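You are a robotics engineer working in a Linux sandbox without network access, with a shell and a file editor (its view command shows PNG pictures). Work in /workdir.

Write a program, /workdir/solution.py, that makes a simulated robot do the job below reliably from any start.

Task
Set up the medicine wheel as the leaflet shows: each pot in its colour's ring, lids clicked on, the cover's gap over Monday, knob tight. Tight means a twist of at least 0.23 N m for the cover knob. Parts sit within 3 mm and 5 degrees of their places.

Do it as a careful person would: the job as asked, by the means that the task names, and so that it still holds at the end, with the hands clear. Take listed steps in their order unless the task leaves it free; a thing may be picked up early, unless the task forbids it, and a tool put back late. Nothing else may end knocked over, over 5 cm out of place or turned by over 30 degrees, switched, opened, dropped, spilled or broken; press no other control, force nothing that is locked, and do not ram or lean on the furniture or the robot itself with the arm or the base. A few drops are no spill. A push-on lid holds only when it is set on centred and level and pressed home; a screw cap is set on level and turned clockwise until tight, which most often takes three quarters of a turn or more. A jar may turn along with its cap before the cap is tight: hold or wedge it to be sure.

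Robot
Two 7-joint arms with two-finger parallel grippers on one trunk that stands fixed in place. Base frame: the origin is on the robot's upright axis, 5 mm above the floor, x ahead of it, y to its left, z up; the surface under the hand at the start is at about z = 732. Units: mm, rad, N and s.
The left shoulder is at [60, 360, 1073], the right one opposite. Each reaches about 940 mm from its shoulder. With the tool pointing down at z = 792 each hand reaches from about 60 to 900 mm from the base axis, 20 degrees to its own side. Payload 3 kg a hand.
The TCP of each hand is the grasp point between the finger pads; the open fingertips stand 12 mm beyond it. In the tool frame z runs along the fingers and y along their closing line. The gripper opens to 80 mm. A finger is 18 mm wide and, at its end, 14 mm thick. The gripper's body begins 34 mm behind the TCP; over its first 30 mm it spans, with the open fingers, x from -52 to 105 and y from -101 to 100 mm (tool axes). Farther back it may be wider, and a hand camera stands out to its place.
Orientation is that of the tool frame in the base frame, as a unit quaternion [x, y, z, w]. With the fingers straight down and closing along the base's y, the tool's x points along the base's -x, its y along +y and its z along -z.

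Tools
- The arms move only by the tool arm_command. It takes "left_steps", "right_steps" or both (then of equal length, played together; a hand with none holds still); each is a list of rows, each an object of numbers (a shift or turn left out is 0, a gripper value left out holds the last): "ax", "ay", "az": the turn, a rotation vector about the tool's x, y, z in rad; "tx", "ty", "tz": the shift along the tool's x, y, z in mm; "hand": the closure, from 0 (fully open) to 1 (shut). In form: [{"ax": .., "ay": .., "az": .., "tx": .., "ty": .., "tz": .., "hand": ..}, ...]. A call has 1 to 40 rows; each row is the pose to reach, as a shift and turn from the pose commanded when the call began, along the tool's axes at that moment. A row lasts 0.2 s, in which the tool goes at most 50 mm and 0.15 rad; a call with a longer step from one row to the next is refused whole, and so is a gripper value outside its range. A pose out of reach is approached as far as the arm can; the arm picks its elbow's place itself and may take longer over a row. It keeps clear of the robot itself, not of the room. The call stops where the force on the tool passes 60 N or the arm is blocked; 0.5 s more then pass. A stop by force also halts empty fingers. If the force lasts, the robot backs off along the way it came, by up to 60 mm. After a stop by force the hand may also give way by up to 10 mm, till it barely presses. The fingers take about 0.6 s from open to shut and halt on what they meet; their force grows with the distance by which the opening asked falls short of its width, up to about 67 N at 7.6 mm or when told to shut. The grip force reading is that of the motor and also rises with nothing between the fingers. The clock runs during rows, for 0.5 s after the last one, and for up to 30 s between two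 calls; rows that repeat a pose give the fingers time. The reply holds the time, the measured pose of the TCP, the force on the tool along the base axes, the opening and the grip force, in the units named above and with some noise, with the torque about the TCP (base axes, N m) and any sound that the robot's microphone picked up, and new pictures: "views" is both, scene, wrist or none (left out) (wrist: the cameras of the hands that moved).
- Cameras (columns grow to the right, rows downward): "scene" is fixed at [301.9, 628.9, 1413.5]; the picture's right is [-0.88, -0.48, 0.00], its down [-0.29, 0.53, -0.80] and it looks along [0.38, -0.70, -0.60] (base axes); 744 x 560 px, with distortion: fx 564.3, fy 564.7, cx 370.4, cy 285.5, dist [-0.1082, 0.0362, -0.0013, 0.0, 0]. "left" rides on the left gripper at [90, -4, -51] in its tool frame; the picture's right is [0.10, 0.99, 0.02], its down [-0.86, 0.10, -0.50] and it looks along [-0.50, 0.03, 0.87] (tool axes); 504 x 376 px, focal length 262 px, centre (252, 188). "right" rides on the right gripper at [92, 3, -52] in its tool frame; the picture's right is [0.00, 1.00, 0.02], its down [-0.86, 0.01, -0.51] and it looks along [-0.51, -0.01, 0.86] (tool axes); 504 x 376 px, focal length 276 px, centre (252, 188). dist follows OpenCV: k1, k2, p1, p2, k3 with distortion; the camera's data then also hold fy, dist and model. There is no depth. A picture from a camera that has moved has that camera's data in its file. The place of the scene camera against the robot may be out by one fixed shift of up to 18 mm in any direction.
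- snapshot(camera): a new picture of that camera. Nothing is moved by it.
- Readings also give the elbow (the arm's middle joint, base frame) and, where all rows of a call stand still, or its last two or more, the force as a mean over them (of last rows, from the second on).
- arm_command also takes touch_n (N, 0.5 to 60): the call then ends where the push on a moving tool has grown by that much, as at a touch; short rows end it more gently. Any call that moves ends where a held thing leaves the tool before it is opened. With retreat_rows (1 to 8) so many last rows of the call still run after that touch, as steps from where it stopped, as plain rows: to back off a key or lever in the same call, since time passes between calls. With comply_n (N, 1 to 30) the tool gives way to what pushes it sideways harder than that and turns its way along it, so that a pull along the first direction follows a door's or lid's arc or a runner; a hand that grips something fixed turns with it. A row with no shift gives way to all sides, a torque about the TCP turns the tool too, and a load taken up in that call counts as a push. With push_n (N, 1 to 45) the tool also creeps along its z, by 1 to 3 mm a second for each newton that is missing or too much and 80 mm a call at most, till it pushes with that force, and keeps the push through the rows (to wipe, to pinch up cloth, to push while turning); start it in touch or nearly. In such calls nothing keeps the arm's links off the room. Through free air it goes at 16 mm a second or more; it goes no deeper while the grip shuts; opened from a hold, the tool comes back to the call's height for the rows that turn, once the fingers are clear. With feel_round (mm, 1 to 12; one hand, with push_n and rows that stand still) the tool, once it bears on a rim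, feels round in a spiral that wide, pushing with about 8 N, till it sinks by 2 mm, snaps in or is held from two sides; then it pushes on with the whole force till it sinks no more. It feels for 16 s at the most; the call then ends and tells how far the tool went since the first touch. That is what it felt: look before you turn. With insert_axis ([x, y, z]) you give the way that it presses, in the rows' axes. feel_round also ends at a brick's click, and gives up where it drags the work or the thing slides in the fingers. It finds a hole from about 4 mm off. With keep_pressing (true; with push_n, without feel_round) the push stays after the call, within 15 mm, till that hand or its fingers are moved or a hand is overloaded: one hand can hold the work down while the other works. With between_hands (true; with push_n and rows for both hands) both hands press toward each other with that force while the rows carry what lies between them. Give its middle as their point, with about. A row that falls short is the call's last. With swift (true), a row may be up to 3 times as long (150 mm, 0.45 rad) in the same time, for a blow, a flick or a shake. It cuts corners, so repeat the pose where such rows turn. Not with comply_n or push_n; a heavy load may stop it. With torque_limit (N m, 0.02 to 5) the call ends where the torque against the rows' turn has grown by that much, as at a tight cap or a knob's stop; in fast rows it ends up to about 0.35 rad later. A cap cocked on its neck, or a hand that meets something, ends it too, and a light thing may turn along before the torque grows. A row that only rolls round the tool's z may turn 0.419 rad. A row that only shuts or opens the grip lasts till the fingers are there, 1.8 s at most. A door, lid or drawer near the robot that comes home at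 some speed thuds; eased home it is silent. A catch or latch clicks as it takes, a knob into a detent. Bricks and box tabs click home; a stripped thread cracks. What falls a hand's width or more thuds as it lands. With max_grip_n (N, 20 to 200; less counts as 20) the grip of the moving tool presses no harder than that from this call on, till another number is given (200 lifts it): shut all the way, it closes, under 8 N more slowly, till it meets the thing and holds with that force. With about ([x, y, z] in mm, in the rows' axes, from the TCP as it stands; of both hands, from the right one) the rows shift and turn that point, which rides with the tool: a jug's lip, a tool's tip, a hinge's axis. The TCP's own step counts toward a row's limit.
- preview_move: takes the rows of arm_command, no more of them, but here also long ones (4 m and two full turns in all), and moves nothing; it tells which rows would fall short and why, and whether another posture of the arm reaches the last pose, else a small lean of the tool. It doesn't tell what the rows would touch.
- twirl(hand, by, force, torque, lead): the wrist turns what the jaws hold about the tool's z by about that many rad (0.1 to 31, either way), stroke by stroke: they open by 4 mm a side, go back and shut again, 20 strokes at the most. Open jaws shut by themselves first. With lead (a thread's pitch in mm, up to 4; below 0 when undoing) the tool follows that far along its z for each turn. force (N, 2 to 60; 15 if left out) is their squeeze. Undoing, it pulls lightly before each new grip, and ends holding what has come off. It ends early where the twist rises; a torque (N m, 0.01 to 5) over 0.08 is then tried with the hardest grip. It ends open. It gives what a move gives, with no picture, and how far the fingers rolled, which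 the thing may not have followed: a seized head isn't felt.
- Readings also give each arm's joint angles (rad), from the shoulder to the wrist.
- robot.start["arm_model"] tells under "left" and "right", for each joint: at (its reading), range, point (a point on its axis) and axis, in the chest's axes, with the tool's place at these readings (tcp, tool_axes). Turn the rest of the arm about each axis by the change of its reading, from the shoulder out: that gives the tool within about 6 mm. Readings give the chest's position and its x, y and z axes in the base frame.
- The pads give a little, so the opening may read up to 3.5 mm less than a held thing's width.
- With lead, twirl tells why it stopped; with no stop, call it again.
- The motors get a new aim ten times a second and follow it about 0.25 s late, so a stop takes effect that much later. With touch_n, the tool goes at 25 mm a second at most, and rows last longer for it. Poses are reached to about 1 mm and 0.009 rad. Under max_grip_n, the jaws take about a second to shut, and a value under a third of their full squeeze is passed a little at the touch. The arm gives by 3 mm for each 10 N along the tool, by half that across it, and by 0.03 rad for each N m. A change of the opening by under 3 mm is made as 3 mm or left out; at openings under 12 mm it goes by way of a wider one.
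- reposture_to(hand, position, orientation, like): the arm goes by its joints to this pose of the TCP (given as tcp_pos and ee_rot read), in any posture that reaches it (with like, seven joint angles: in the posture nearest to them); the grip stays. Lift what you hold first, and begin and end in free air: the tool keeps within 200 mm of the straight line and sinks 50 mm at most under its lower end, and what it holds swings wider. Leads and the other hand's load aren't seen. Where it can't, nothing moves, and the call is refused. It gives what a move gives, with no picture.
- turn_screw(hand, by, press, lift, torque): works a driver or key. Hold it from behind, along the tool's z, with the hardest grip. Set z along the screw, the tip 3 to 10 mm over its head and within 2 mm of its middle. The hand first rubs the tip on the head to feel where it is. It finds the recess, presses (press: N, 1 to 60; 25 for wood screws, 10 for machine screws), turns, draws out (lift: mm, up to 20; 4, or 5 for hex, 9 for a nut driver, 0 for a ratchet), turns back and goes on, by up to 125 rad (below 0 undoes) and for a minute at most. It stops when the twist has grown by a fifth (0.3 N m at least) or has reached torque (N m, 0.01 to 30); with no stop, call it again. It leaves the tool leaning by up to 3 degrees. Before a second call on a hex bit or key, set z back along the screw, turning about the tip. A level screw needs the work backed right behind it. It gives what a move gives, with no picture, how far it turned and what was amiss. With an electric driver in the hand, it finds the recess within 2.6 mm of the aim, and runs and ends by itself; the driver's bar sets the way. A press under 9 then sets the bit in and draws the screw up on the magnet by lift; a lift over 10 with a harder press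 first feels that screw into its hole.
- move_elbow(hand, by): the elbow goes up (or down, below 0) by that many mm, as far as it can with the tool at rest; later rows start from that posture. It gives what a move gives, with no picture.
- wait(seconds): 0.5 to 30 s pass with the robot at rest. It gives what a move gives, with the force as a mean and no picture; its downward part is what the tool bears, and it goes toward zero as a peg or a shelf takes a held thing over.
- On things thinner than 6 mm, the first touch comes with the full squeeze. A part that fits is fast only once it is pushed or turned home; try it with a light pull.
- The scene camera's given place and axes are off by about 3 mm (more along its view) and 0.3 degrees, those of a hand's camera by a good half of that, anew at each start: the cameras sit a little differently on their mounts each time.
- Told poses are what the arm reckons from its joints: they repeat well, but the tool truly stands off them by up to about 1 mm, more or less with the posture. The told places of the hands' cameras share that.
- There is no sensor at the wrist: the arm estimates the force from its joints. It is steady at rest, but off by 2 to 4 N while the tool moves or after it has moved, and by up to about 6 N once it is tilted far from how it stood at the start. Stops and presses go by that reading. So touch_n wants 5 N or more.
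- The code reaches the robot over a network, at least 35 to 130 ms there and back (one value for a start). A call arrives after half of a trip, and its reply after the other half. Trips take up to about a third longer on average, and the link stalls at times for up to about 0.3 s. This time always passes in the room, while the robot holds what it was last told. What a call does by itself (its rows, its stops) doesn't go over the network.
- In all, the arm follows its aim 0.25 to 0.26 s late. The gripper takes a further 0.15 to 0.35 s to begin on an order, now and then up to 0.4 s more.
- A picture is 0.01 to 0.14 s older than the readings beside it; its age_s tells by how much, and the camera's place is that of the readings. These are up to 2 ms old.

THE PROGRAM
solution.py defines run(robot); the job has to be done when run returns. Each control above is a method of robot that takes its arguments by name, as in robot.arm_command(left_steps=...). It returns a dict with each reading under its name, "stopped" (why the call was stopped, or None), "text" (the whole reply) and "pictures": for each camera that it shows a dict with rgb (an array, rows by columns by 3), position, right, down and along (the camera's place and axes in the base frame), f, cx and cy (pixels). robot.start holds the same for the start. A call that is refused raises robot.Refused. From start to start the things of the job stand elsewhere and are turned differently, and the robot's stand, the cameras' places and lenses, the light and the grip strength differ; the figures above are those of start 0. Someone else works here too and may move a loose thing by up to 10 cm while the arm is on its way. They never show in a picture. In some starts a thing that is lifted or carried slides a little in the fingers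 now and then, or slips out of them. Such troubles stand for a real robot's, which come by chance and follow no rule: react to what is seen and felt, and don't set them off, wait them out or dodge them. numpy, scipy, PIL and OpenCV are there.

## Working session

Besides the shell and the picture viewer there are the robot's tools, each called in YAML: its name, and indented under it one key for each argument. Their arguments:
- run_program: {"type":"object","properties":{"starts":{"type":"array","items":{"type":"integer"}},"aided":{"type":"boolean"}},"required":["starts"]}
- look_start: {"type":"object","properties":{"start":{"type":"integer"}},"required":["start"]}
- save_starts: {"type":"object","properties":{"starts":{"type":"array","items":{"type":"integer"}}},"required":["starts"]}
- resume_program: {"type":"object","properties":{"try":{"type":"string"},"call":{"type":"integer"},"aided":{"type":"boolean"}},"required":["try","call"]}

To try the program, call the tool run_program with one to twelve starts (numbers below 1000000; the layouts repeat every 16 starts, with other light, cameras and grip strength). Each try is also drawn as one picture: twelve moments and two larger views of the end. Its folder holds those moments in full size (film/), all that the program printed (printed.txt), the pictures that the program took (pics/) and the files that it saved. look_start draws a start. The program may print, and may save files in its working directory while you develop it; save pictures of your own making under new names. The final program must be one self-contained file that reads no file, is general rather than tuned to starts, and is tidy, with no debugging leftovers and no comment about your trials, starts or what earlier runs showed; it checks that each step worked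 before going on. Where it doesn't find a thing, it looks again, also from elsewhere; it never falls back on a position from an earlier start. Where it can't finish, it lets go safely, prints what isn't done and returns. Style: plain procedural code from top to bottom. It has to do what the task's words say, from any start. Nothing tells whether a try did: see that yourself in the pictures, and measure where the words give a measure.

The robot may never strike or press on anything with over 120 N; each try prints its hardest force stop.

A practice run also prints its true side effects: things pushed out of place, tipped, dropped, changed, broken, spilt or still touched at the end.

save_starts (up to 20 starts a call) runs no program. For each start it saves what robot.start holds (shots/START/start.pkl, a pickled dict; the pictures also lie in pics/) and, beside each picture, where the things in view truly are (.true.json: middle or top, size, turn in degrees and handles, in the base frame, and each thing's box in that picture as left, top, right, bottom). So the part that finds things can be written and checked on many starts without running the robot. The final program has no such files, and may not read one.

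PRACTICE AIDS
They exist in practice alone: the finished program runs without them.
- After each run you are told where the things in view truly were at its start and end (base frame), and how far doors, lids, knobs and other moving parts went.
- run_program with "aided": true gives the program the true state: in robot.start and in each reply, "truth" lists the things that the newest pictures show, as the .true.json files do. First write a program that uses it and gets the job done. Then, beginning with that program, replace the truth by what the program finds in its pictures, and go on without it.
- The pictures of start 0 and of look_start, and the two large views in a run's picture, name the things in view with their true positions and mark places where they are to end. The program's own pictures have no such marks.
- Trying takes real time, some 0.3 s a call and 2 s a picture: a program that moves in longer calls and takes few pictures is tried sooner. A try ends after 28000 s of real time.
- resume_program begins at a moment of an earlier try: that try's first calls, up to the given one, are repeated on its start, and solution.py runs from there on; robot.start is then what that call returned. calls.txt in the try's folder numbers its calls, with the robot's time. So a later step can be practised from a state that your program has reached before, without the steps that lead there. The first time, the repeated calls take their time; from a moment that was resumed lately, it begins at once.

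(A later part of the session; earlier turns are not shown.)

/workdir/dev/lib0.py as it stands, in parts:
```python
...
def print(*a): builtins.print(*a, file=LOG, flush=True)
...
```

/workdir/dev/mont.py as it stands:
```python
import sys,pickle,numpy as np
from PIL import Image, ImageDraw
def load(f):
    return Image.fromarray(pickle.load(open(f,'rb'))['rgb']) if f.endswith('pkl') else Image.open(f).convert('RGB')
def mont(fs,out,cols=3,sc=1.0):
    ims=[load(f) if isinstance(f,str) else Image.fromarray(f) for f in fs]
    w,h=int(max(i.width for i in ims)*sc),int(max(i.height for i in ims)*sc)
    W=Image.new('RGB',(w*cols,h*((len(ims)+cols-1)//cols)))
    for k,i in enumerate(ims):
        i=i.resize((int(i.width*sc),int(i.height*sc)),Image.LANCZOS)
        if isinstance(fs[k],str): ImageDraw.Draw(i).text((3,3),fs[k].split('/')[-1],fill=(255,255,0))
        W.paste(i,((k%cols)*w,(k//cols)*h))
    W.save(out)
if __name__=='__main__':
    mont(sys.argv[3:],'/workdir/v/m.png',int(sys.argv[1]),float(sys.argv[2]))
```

View /workdir/v/m.png

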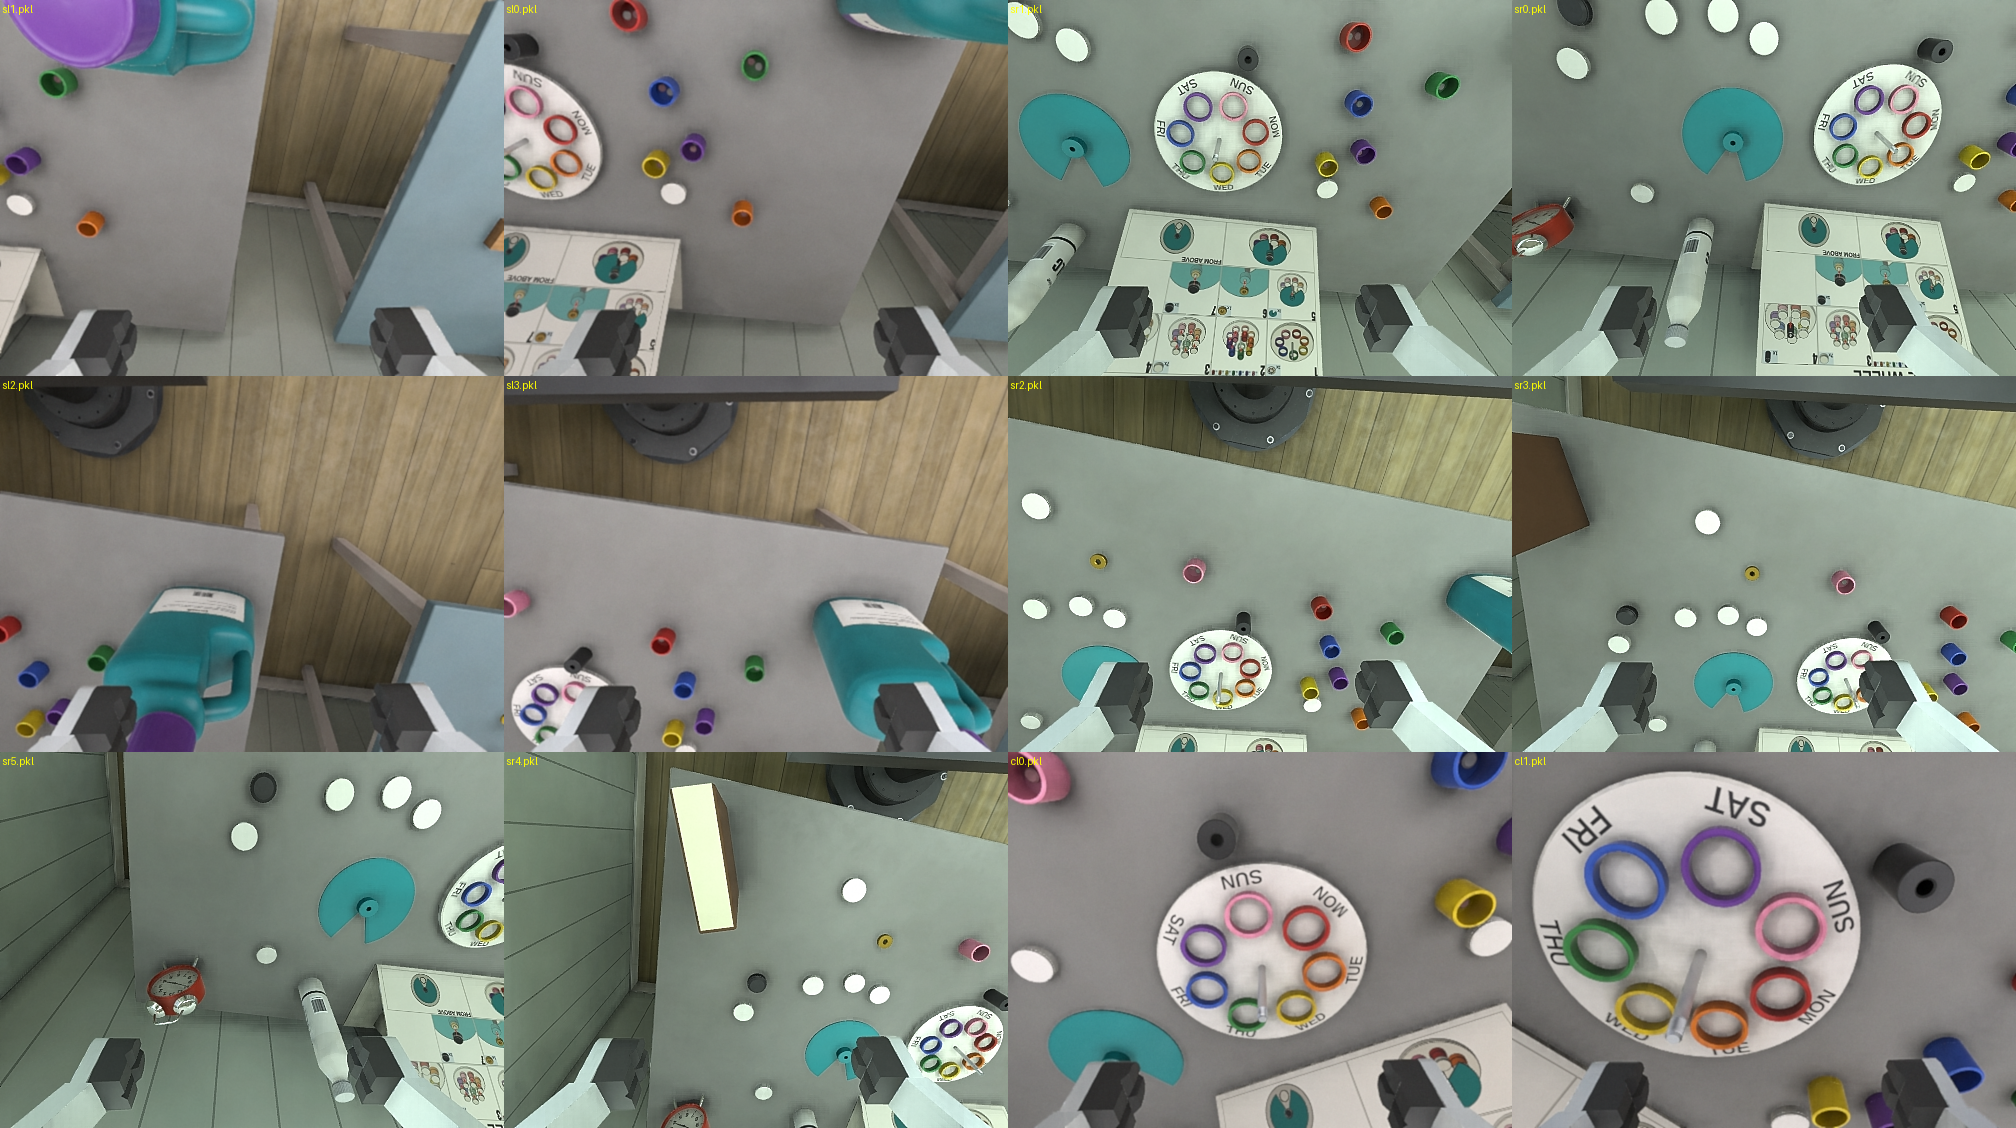

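```bash
cd /workdir && python3 dev/mont.py 4 0.9 runs/008_start*/sr1.pkl runs/009_start*/sr1.pkl && cp v/m.png v/m1.png && python3 dev/mont.py 5 0.7 $(ls runs/00[89]_start*/h?_knob.pkl | head -5) $(ls runs/00[89]_start*/h?_washer.pkl | tail -5) $(ls runs/00[89]_start*/h?_lid.pkl | sed -n '3p;7p;11p;15p;19p') $(ls runs/00[89]_start*/h?_sleeve.pkl | sed -n '3p;7p;9p;11p;13p') $(ls runs/00[89]_start*/h?_slotted.pkl | sed -n '3p;7p;9p;11p;13p')
```

```text
(no output)
```

View /workdir/v/m1.png

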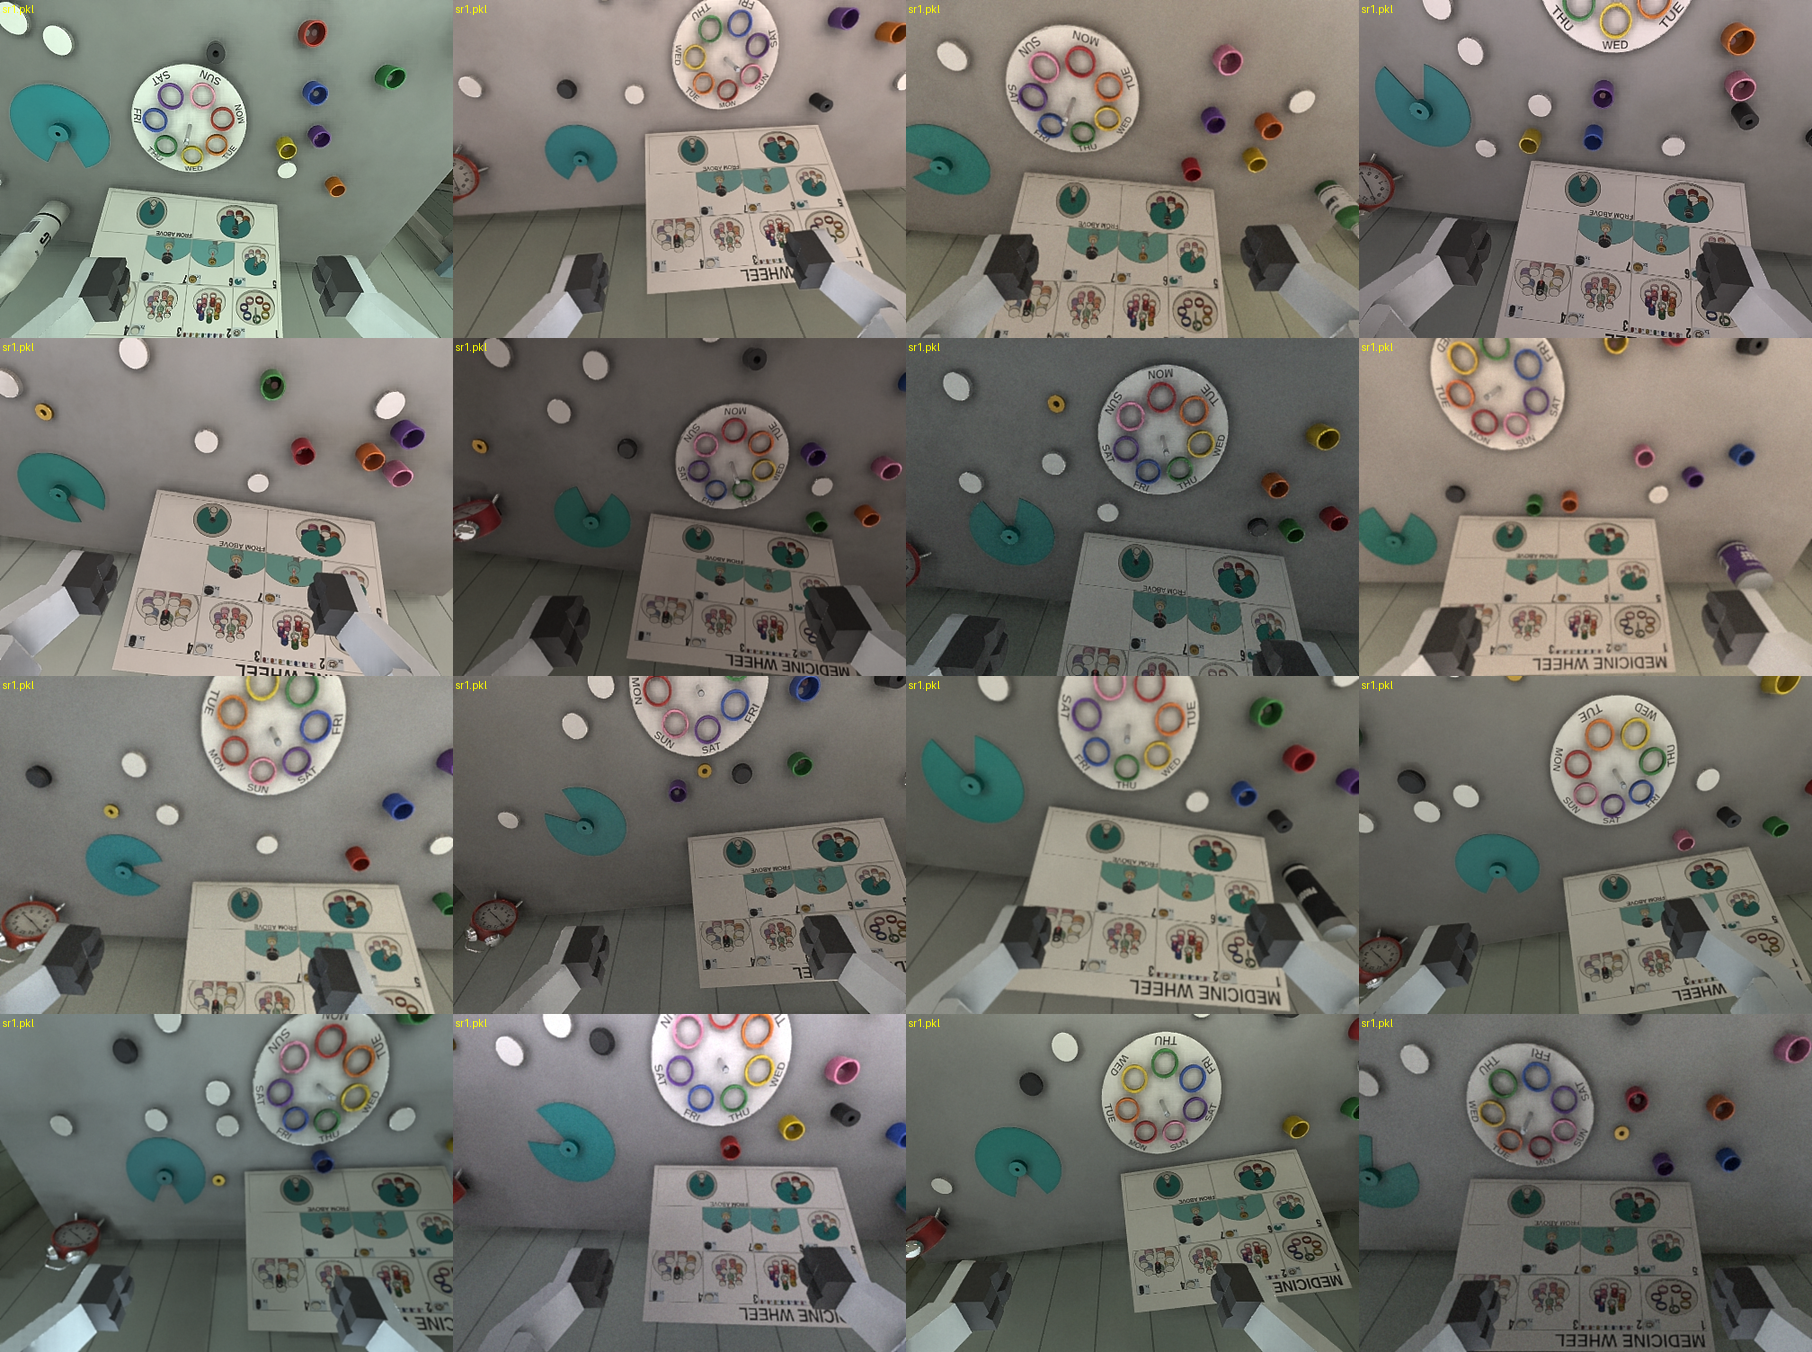

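View /workdir/v/m.png

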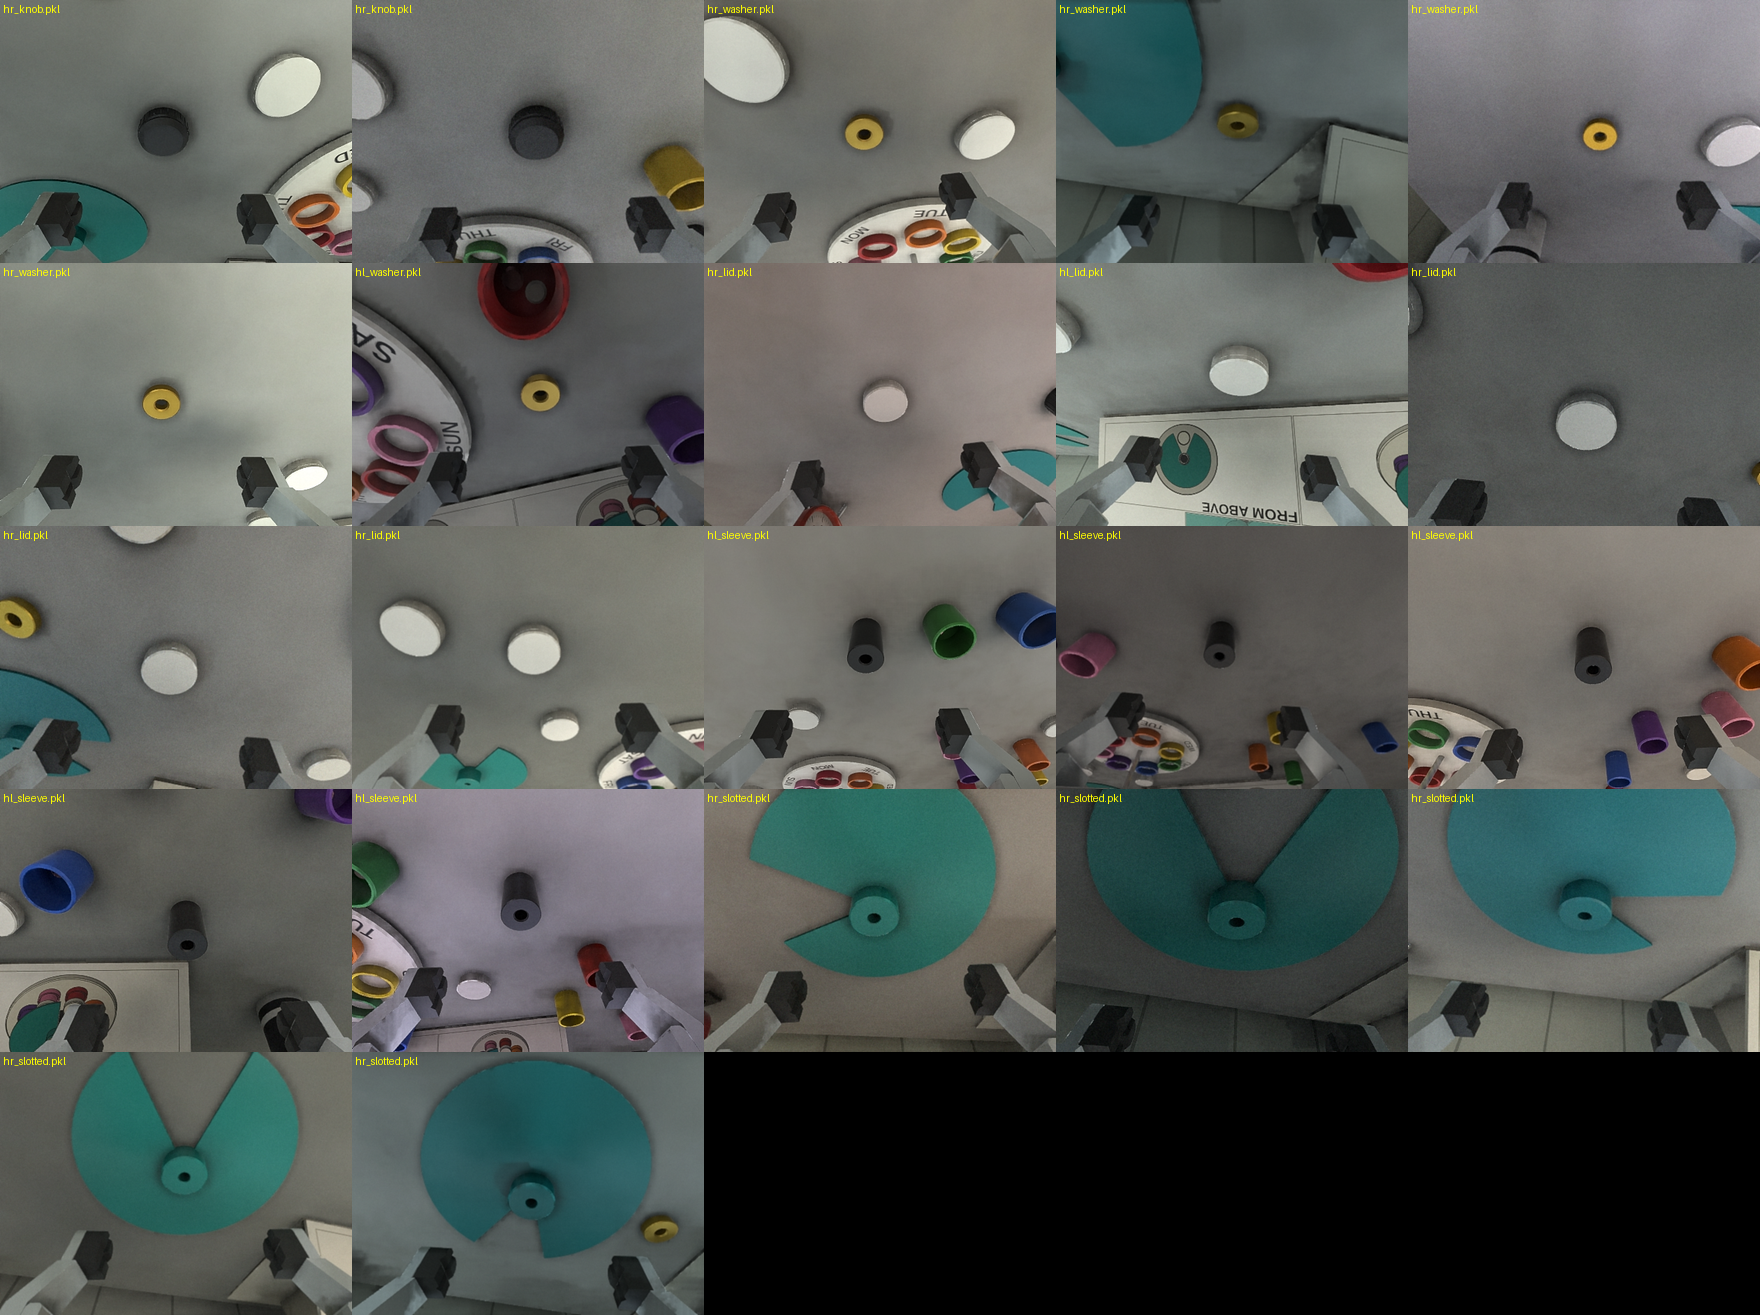

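```bash
cd /workdir && cat > dev/data.py <<'E'
import pickle, glob, json, numpy as np
def rundir(s): return glob.glob(f'/workdir/runs/00[89]_start{s}')[0] + '/'
def load(s, n): return pickle.load(open(rundir(s) + n + '.pkl', 'rb'))
def things(s):
    T = {}
    for t in load(s, 'truth')[0]: T.setdefault((t['name'], t['centre'][0] // 30 if 'lid' in t['name'] else 0, t['centre'][1] // 30 if 'lid' in t['name'] else 0), t)
    return list(T.values())
E
cat > dev/c1.py <<'E'
from data import *
import cv2
from scipy import ndimage as ndi
for t in things(16): print(t)
p=load(16,'sr1'); print({k:(v if k not in('rgb','truth') else '') for k,v in p.items()})
st=load(16,'start'); print(st.keys()); print(st['arm_model']['left'])
for s in (16,21,28):
  for n in ['sl0','sl1','sl2','sl3','sl4','sl5','sr0','sr1','sr2','sr3','sr4','sr5','cl1','cr1','hl_pot','hr_lid']:
    p=load(s,n); im=cv2.blur(p['rgb'].astype(np.float32),(5,5))[::4,::4].reshape(-1,3)+1
    c=np.log(im[:,[0,2]]/im[:,[1]])
    H,xe,ye=np.histogram2d(*c.T,bins=100,range=[[-.5,.5]]*2); H=ndi.gaussian_filter(H,1); i,j=np.unravel_index(H.argmax(),H.shape)
    m=np.array([xe[i],ye[j]])+.005; k=np.linalg.norm(c-m,axis=1)<.04
    print(s,n,np.round(c[k].mean(0),3),np.round(c[k].std(0),3),round(k.mean(),2),np.percentile(im[k].mean(1),[10,50,90]).round())
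E
cd dev && python3 c1.py
```

```text
{'name': 'medicine wheel base', 'centre': [716.0, -70.0, 776.0], 'size': [222.0, 222.0, 88.0], 'yaw': -164.0, 'tilt': 0, 'foot_top_z': [732.0, 821.0]}
{'name': 'red pot', 'centre': [549.0, 131.0, 749.0], 'size': [36.0, 36.0, 34.0], 'yaw': 94.0, 'tilt': 0, 'foot_top_z': [732.0, 766.0]}
{'name': 'orange pot', 'centre': [857.0, 265.0, 749.0], 'size': [36.0, 36.0, 34.0], 'yaw': 15.0, 'tilt': 0, 'foot_top_z': [732.0, 766.0]}
{'name': 'yellow pot', 'centre': [757.0, 128.0, 749.0], 'size': [36.0, 36.0, 34.0], 'yaw': 23.0, 'tilt': 0, 'foot_top_z': [732.0, 766.0]}
{'name': 'green pot', 'centre': [609.0, 289.0, 749.0], 'size': [36.0, 36.0, 34.0], 'yaw': -124.0, 'tilt': 0, 'foot_top_z': [732.0, 766.0]}
{'name': 'blue pot', 'centre': [643.0, 160.0, 749.0], 'size': [36.0, 36.0, 34.0], 'yaw': -118.0, 'tilt': 0, 'foot_top_z': [732.0, 766.0]}
{'name': 'purple pot', 'centre': [729.0, 191.0, 749.0], 'size': [36.0, 36.0, 34.0], 'yaw': -26.0, 'tilt': 0, 'foot_top_z': [732.0, 766.0]}
{'name': 'pink pot', 'centre': [472.0, -113.0, 749.0], 'size': [36.0, 36.0, 34.0], 'yaw': -123.0, 'tilt': 0, 'foot_top_z': [732.0, 766.0]}
{'name': 'centre sleeve', 'centre': [583.0, -23.0, 752.0], 'size': [30.0, 30.0, 40.0], 'yaw': 19.0, 'tilt': 0, 'foot_top_z': [732.0, 772.0]}
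{'name': 'slotted cover', 'centre': [737.0, -322.0, 741.0], 'size': [179.0, 171.0, 17.0], 'yaw': 80.0, 'tilt': 0, 'foot_top_z': [732.0, 749.0]}
{'name': 'thick washer', 'centre': [462.0, -287.0, 736.0], 'size': [27.0, 27.0, 7.0], 'yaw': -85.0, 'tilt': 0, 'foot_top_z': [732.0, 740.0]}
{'name': 'pot lid', 'centre': [553.0, -333.0, 738.0], 'size': [42.0, 42.0, 11.0], 'yaw': 5.0, 'tilt': 0, 'foot_top_z': [732.0, 743.0]}
{'name': 'pot lid', 'centre': [857.0, -504.0, 738.0], 'size': [42.0, 42.0, 11.0], 'yaw': 59.0, 'tilt': 0, 'foot_top_z': [732.0, 743.0]}
{'name': 'pot lid', 'centre': [624.0, -557.0, 738.0], 'size': [42.0, 42.0, 11.0], 'yaw': -146.0, 'tilt': 0, 'foot_top_z': [732.0, 743.0]}
{'name': 'pot lid', 'centre': [559.0, -418.0, 738.0], 'size': [42.0, 42.0, 11.0], 'yaw': -94.0, 'tilt': 0, 'foot_top_z': [732.0, 743.0]}
{'name': 'pot lid', 'centre': [580.0, -275.0, 738.0], 'size': [42.0, 42.0, 11.0], 'yaw': 29.0, 'tilt': 0, 'foot_top_z': [732.0, 743.0]}
{'name': 'pot lid', 'centre': [365.0, -367.0, 738.0], 'size': [42.0, 42.0, 11.0], 'yaw': 165.0, 'tilt': 0, 'foot_top_z': [732.0, 743.0]}
{'position': array([ 527.9,  -26.9, 1184. ]), 'right': array([-0.0514,  0.9977,  0.043 ]), 'down': array([0.8348, 0.0193, 0.5502]), 'along': array([ 0.5481,  0.0642, -0.8339]), 'f': 265.1, 'cx': 252.0, 'cy': 188.0, 'age_s': 0.045, 'rgb': '', 'tcp': array([ 619.4,  -21.3, 1132.8]), 'R': array([[-9.99982e-01, -5.99994e-03, -5.99994e-06],
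       [-5.99994e-03,  9.99980e-01,  1.99998e-03],
       [-5.99994e-06,  1.99998e-03, -9.99998e-01]]), 'truth': ''}
dict_keys(['stopped', 'text', 'time_s', 'left_tcp_pos', 'left_ee_rot', 'left_wrist_force', 'left_ft_torque', 'left_finger_gap', 'left_finger_force', 'left_joint angles', 'left_elbow', 'right_tcp_pos', 'right_ee_rot', 'right_wrist_force', 'right_ft_torque', 'right_finger_gap', 'right_finger_force', 'right_joint angles', 'right_elbow', 'chest position', 'chest axes', 'truth', 'pictures', 'arm_model'])
{'at': [0.355, 0.12409, 0.08849, 1.886, -0.01187, 1.13167, 0.44785], 'range': [[-2.86234, 2.86234], [-1.72788, 1.72788], [-2.86234, 2.86234], [0.10472, 3.03687], [-2.86234, 2.86234], [-0.57596, 3.12414], [-3.64774, 2.07694]], 'point': [[60.0, 360.0, 0.0], [60.0, 360.0, 0.0], [96.7, 346.4, 313.6], [170.6, 311.2, 303.4], [515.9, 146.4, 214.9], [515.9, 146.4, 214.9], [595.3, 108.2, 108.0]], 'axis': [[0.0, 0.0, -1.0], [0.3475, 0.9377, 0.0], [-0.116, 0.043, -0.9923], [0.4285, 0.9035, -0.0109], [-0.8159, 0.3921, 0.4248], [0.4331, 0.9014, -0.0002], [-0.0002, 0.0003, 1.0]], 'slides': [False, False, False, False, False, False, False], 'tcp': [595.3, 108.2, 8.0], 'tool_axes': [[-1.0, 0.0, -0.0002], [0.0, 1.0, -0.0003], [0.0002, -0.0003, -1.0]]}
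16 sl0 [ 0.024 -0.021] [0.009 0.011] 0.64 [102. 134. 189.]
16 sl1 [ 0.021 -0.02 ] [0.009 0.011] 0.37 [102. 137. 150.]
16 sl2 [ 0.016 -0.011] [0.011 0.011] 0.28 [ 57. 130. 144.]
16 sl3 [ 0.021 -0.013] [0.009 0.009] 0.49 [ 73. 149. 163.]
16 sl4 [ 0.022 -0.015] [0.008 0.007] 0.67 [103. 147. 166.]
16 sl5 [ 0.023 -0.021] [0.009 0.011] 0.78 [118. 152. 210.]
16 sr0 [-0.087 -0.087] [0.01  0.012] 0.72 [ 99. 129. 202.]
16 sr1 [-0.087 -0.088] [0.01  0.012] 0.74 [106. 138. 195.]
16 sr2 [-0.086 -0.083] [0.008 0.01 ] 0.64 [117. 148. 169.]
16 sr3 [-0.086 -0.084] [0.008 0.009] 0.64 [110. 144. 168.]
16 sr4 [-0.087 -0.084] [0.009 0.01 ] 0.51 [ 94. 138. 164.]
16 sr5 [-0.089 -0.087] [0.009 0.01 ] 0.52 [ 97. 125. 198.]
16 cl1 [ 0.024 -0.016] [0.009 0.011] 0.81 [100. 134. 202.]
16 cr1 [-0.083 -0.086] [0.012 0.012] 0.79 [112. 139. 223.]
16 hl_pot [ 0.025 -0.018] [0.007 0.006] 0.93 [104. 123. 134.]
16 hr_lid [-0.09  -0.086] [0.007 0.007] 0.88 [105. 126. 147.]
21 sl0 [-0.004 -0.058] [0.014 0.013] 0.58 [ 76. 104. 127.]
21 sl1 [-0.008 -0.058] [0.013 0.013] 0.45 [ 72. 103. 119.]
21 sl2 [-0.008 -0.054] [0.013 0.013] 0.39 [ 40. 107. 122.]
21 sl3 [-0.008 -0.054] [0.011 0.012] 0.51 [ 69. 107. 117.]
21 sl4 [-0.008 -0.056] [0.01  0.011] 0.65 [ 75. 104. 117.]
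21 sl5 [-0.007 -0.058] [0.013 0.012] 0.63 [ 69.  95. 117.]
21 sr0 [ 0.072 -0.051] [0.011 0.012] 0.5 [ 57.  77. 114.]
21 sr1 [ 0.075 -0.053] [0.011 0.013] 0.68 [ 56.  77. 107.]
21 sr2 [ 0.07  -0.047] [0.009 0.01 ] 0.71 [55. 85. 97.]
21 sr3 [ 0.068 -0.047] [0.009 0.011] 0.62 [ 46.  87. 100.]
21 sr4 [ 0.069 -0.05 ] [0.011 0.013] 0.5 [54. 84. 99.]
21 sr5 [ 0.067 -0.054] [0.011 0.014] 0.35 [45. 71. 83.]
21 cl1 [-0.003 -0.056] [0.013 0.012] 0.75 [ 69. 101. 147.]
21 cr1 [ 0.074 -0.047] [0.013 0.011] 0.76 [ 58.  79. 132.]
21 hl_pot [-0.005 -0.06 ] [0.013 0.012] 0.67 [65. 78. 89.]
21 hr_lid [ 0.065 -0.047] [0.007 0.008] 0.98 [74. 85. 96.]
28 sl0 [0.052 0.074] [0.011 0.014] 0.46 [ 78. 114. 132.]
28 sl1 [0.05  0.075] [0.011 0.014] 0.38 [ 73. 112. 128.]
28 sl2 [0.058 0.073] [0.01  0.011] 0.54 [ 92. 146. 173.]
28 sl3 [0.061 0.07 ] [0.01  0.012] 0.69 [ 87. 143. 167.]
28 sl4 [0.056 0.075] [0.01  0.011] 0.76 [ 93. 140. 161.]
28 sl5 [0.049 0.082] [0.011 0.012] 0.46 [ 77. 105. 132.]
28 sr0 [-0.091 -0.015] [0.01  0.011] 0.45 [ 88. 123. 147.]
28 sr1 [-0.09  -0.016] [0.01  0.011] 0.49 [ 84. 114. 137.]
28 sr2 [-0.083 -0.02 ] [0.011 0.01 ] 0.69 [ 97. 139. 162.]
28 sr3 [-0.085 -0.017] [0.012 0.012] 0.53 [ 91. 133. 157.]
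28 sr4 [-0.088 -0.014] [0.01  0.011] 0.37 [ 81. 139. 163.]
28 sr5 [-0.096 -0.015] [0.011 0.012] 0.34 [ 67. 102. 119.]
28 cl1 [0.051 0.082] [0.013 0.016] 0.6 [ 86. 118. 166.]
28 cr1 [-0.084 -0.016] [0.013 0.013] 0.64 [ 94. 135. 181.]
28 hl_pot [0.049 0.083] [0.01 0.01] 0.83 [ 81. 109. 122.]
28 hr_lid [-0.097 -0.008] [0.007 0.01 ] 0.9 [ 98. 107. 114.]
```

```bash
cd /workdir && cat > dev/c2.py <<'E'
from data import *
import cv2
from scipy import ndimage as ndi
from collections import defaultdict
def wb(p):
    im=cv2.blur(p['rgb'].astype(np.float32),(5,5))[::4,::4].reshape(-1,3)+1
    c=np.log(im[:,[0,2]]/im[:,[1]])
    H,xe,ye=np.histogram2d(*c.T,bins=60,range=[[-.3,.3]]*2); H=ndi.gaussian_filter(H,1); i,j=np.unravel_index(H.argmax(),H.shape)
    m=np.array([xe[i],ye[j]])+.005; k=np.linalg.norm(c-m,axis=1)<.04
    g=im[k].mean(0); return p['rgb']/g*g.mean(), np.median(im[k].mean(1))
def proj(p,X):
    q=(X-p['position'])@np.array([p['right'],p['down'],p['along']]).T
    return q[...,:2]/q[...,2:]*p['f']+[251.5,187.5]
out=defaultdict(list)
for s in range(16,32):
  T=things(s)
  for h in 'lr':
    acc=defaultdict(list)
    for k in range(6):
      p=load(s,f's{h}{k}'); im,lv=wb(p)
      for t in T:
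        n=t['name']
        if not any(w in n for w in ('pot','sleeve','cover','washer')): continue
        c=np.array(t['centre']); r=t['size'][0]/2; a=np.linspace(0,6.28,24)
        ring=lambda r,z: proj(p,np.c_[c[0]+r*np.cos(a),c[1]+r*np.sin(a),z+0*a])
        u=ring(r*(.85 if n.endswith('pot') else .65),t['foot_top_z'][1]-(4 if n.endswith('pot') else 0)); o=ring(r+14,t['foot_top_z'][1])
        if o.min()<0 or o[:,0].max()>503 or o[:,1].max()>240: continue
        g=lambda u: im[u[:,1].round().astype(int),u[:,0].round().astype(int)]
        m=np.median(g(u),0); hsv=cv2.cvtColor(np.float32([[m]]),cv2.COLOR_RGB2HSV)[0,0]
        acc[n].append([(hsv[0]+60)%360-60,hsv[1],hsv[2]/np.median(g(o))])
    for n in acc: out[n].append(np.median(acc[n],0))
for n in out: print(n,len(out[n]),np.round(np.percentile(out[n],[0,10,50,90,100],axis=0).T,2).tolist())
E
cd dev && python3 c2.py
```

```text
orange pot 25 [[17.36, 19.57, 21.78, 27.84, 32.19], [0.38, 0.59, 0.72, 0.85, 0.93], [0.74, 0.97, 1.13, 1.35, 1.41]]
yellow pot 27 [[43.76, 45.42, 47.93, 51.58, 52.92], [0.34, 0.56, 0.72, 0.9, 0.92], [0.91, 0.97, 1.12, 1.35, 1.54]]
green pot 29 [[117.39, 120.67, 125.64, 130.4, 135.52], [0.31, 0.36, 0.47, 0.59, 0.61], [0.46, 0.59, 0.74, 0.87, 1.17]]
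blue pot 27 [[221.56, 222.7, 225.26, 228.19, 229.84], [0.36, 0.5, 0.61, 0.7, 0.73], [0.71, 0.75, 0.88, 1.19, 1.27]]
purple pot 29 [[261.74, 264.55, 268.6, 270.89, 277.81], [0.28, 0.43, 0.51, 0.59, 0.62], [0.59, 0.66, 0.83, 0.92, 0.98]]
pink pot 27 [[-36.8, -31.59, -24.33, -20.85, -18.0], [0.24, 0.29, 0.35, 0.45, 0.47], [0.75, 0.97, 1.18, 1.39, 1.48]]
thick washer 26 [[38.33, 39.5, 43.15, 46.72, 48.94], [0.5, 0.51, 0.57, 0.65, 0.67], [0.94, 1.04, 1.41, 1.77, 2.01]]
red pot 27 [[-10.56, -6.02, -1.77, 4.18, 6.19], [0.51, 0.55, 0.64, 0.78, 0.85], [0.72, 0.78, 0.92, 1.1, 1.14]]
centre sleeve 24 [[184.02, 211.47, 220.5, 232.09, 258.5], [0.02, 0.03, 0.07, 0.12, 0.15], [0.4, 0.46, 0.52, 0.62, 0.65]]
pot lid 32 [[-38.33, 6.99, 116.48, 220.24, 262.9], [0.0, 0.01, 0.01, 0.03, 0.05], [1.5, 1.53, 1.71, 1.96, 1.99]]
slotted cover 22 [[173.87, 176.59, 181.51, 186.37, 189.26], [0.43, 0.45, 0.55, 0.6, 0.65], [0.9, 0.96, 1.02, 1.15, 1.17]]
cover knob 4 [[213.88, 216.73, 224.8, 236.48, 240.88], [0.03, 0.04, 0.07, 0.09, 0.09], [0.42, 0.42, 0.44, 0.45, 0.45]]
```

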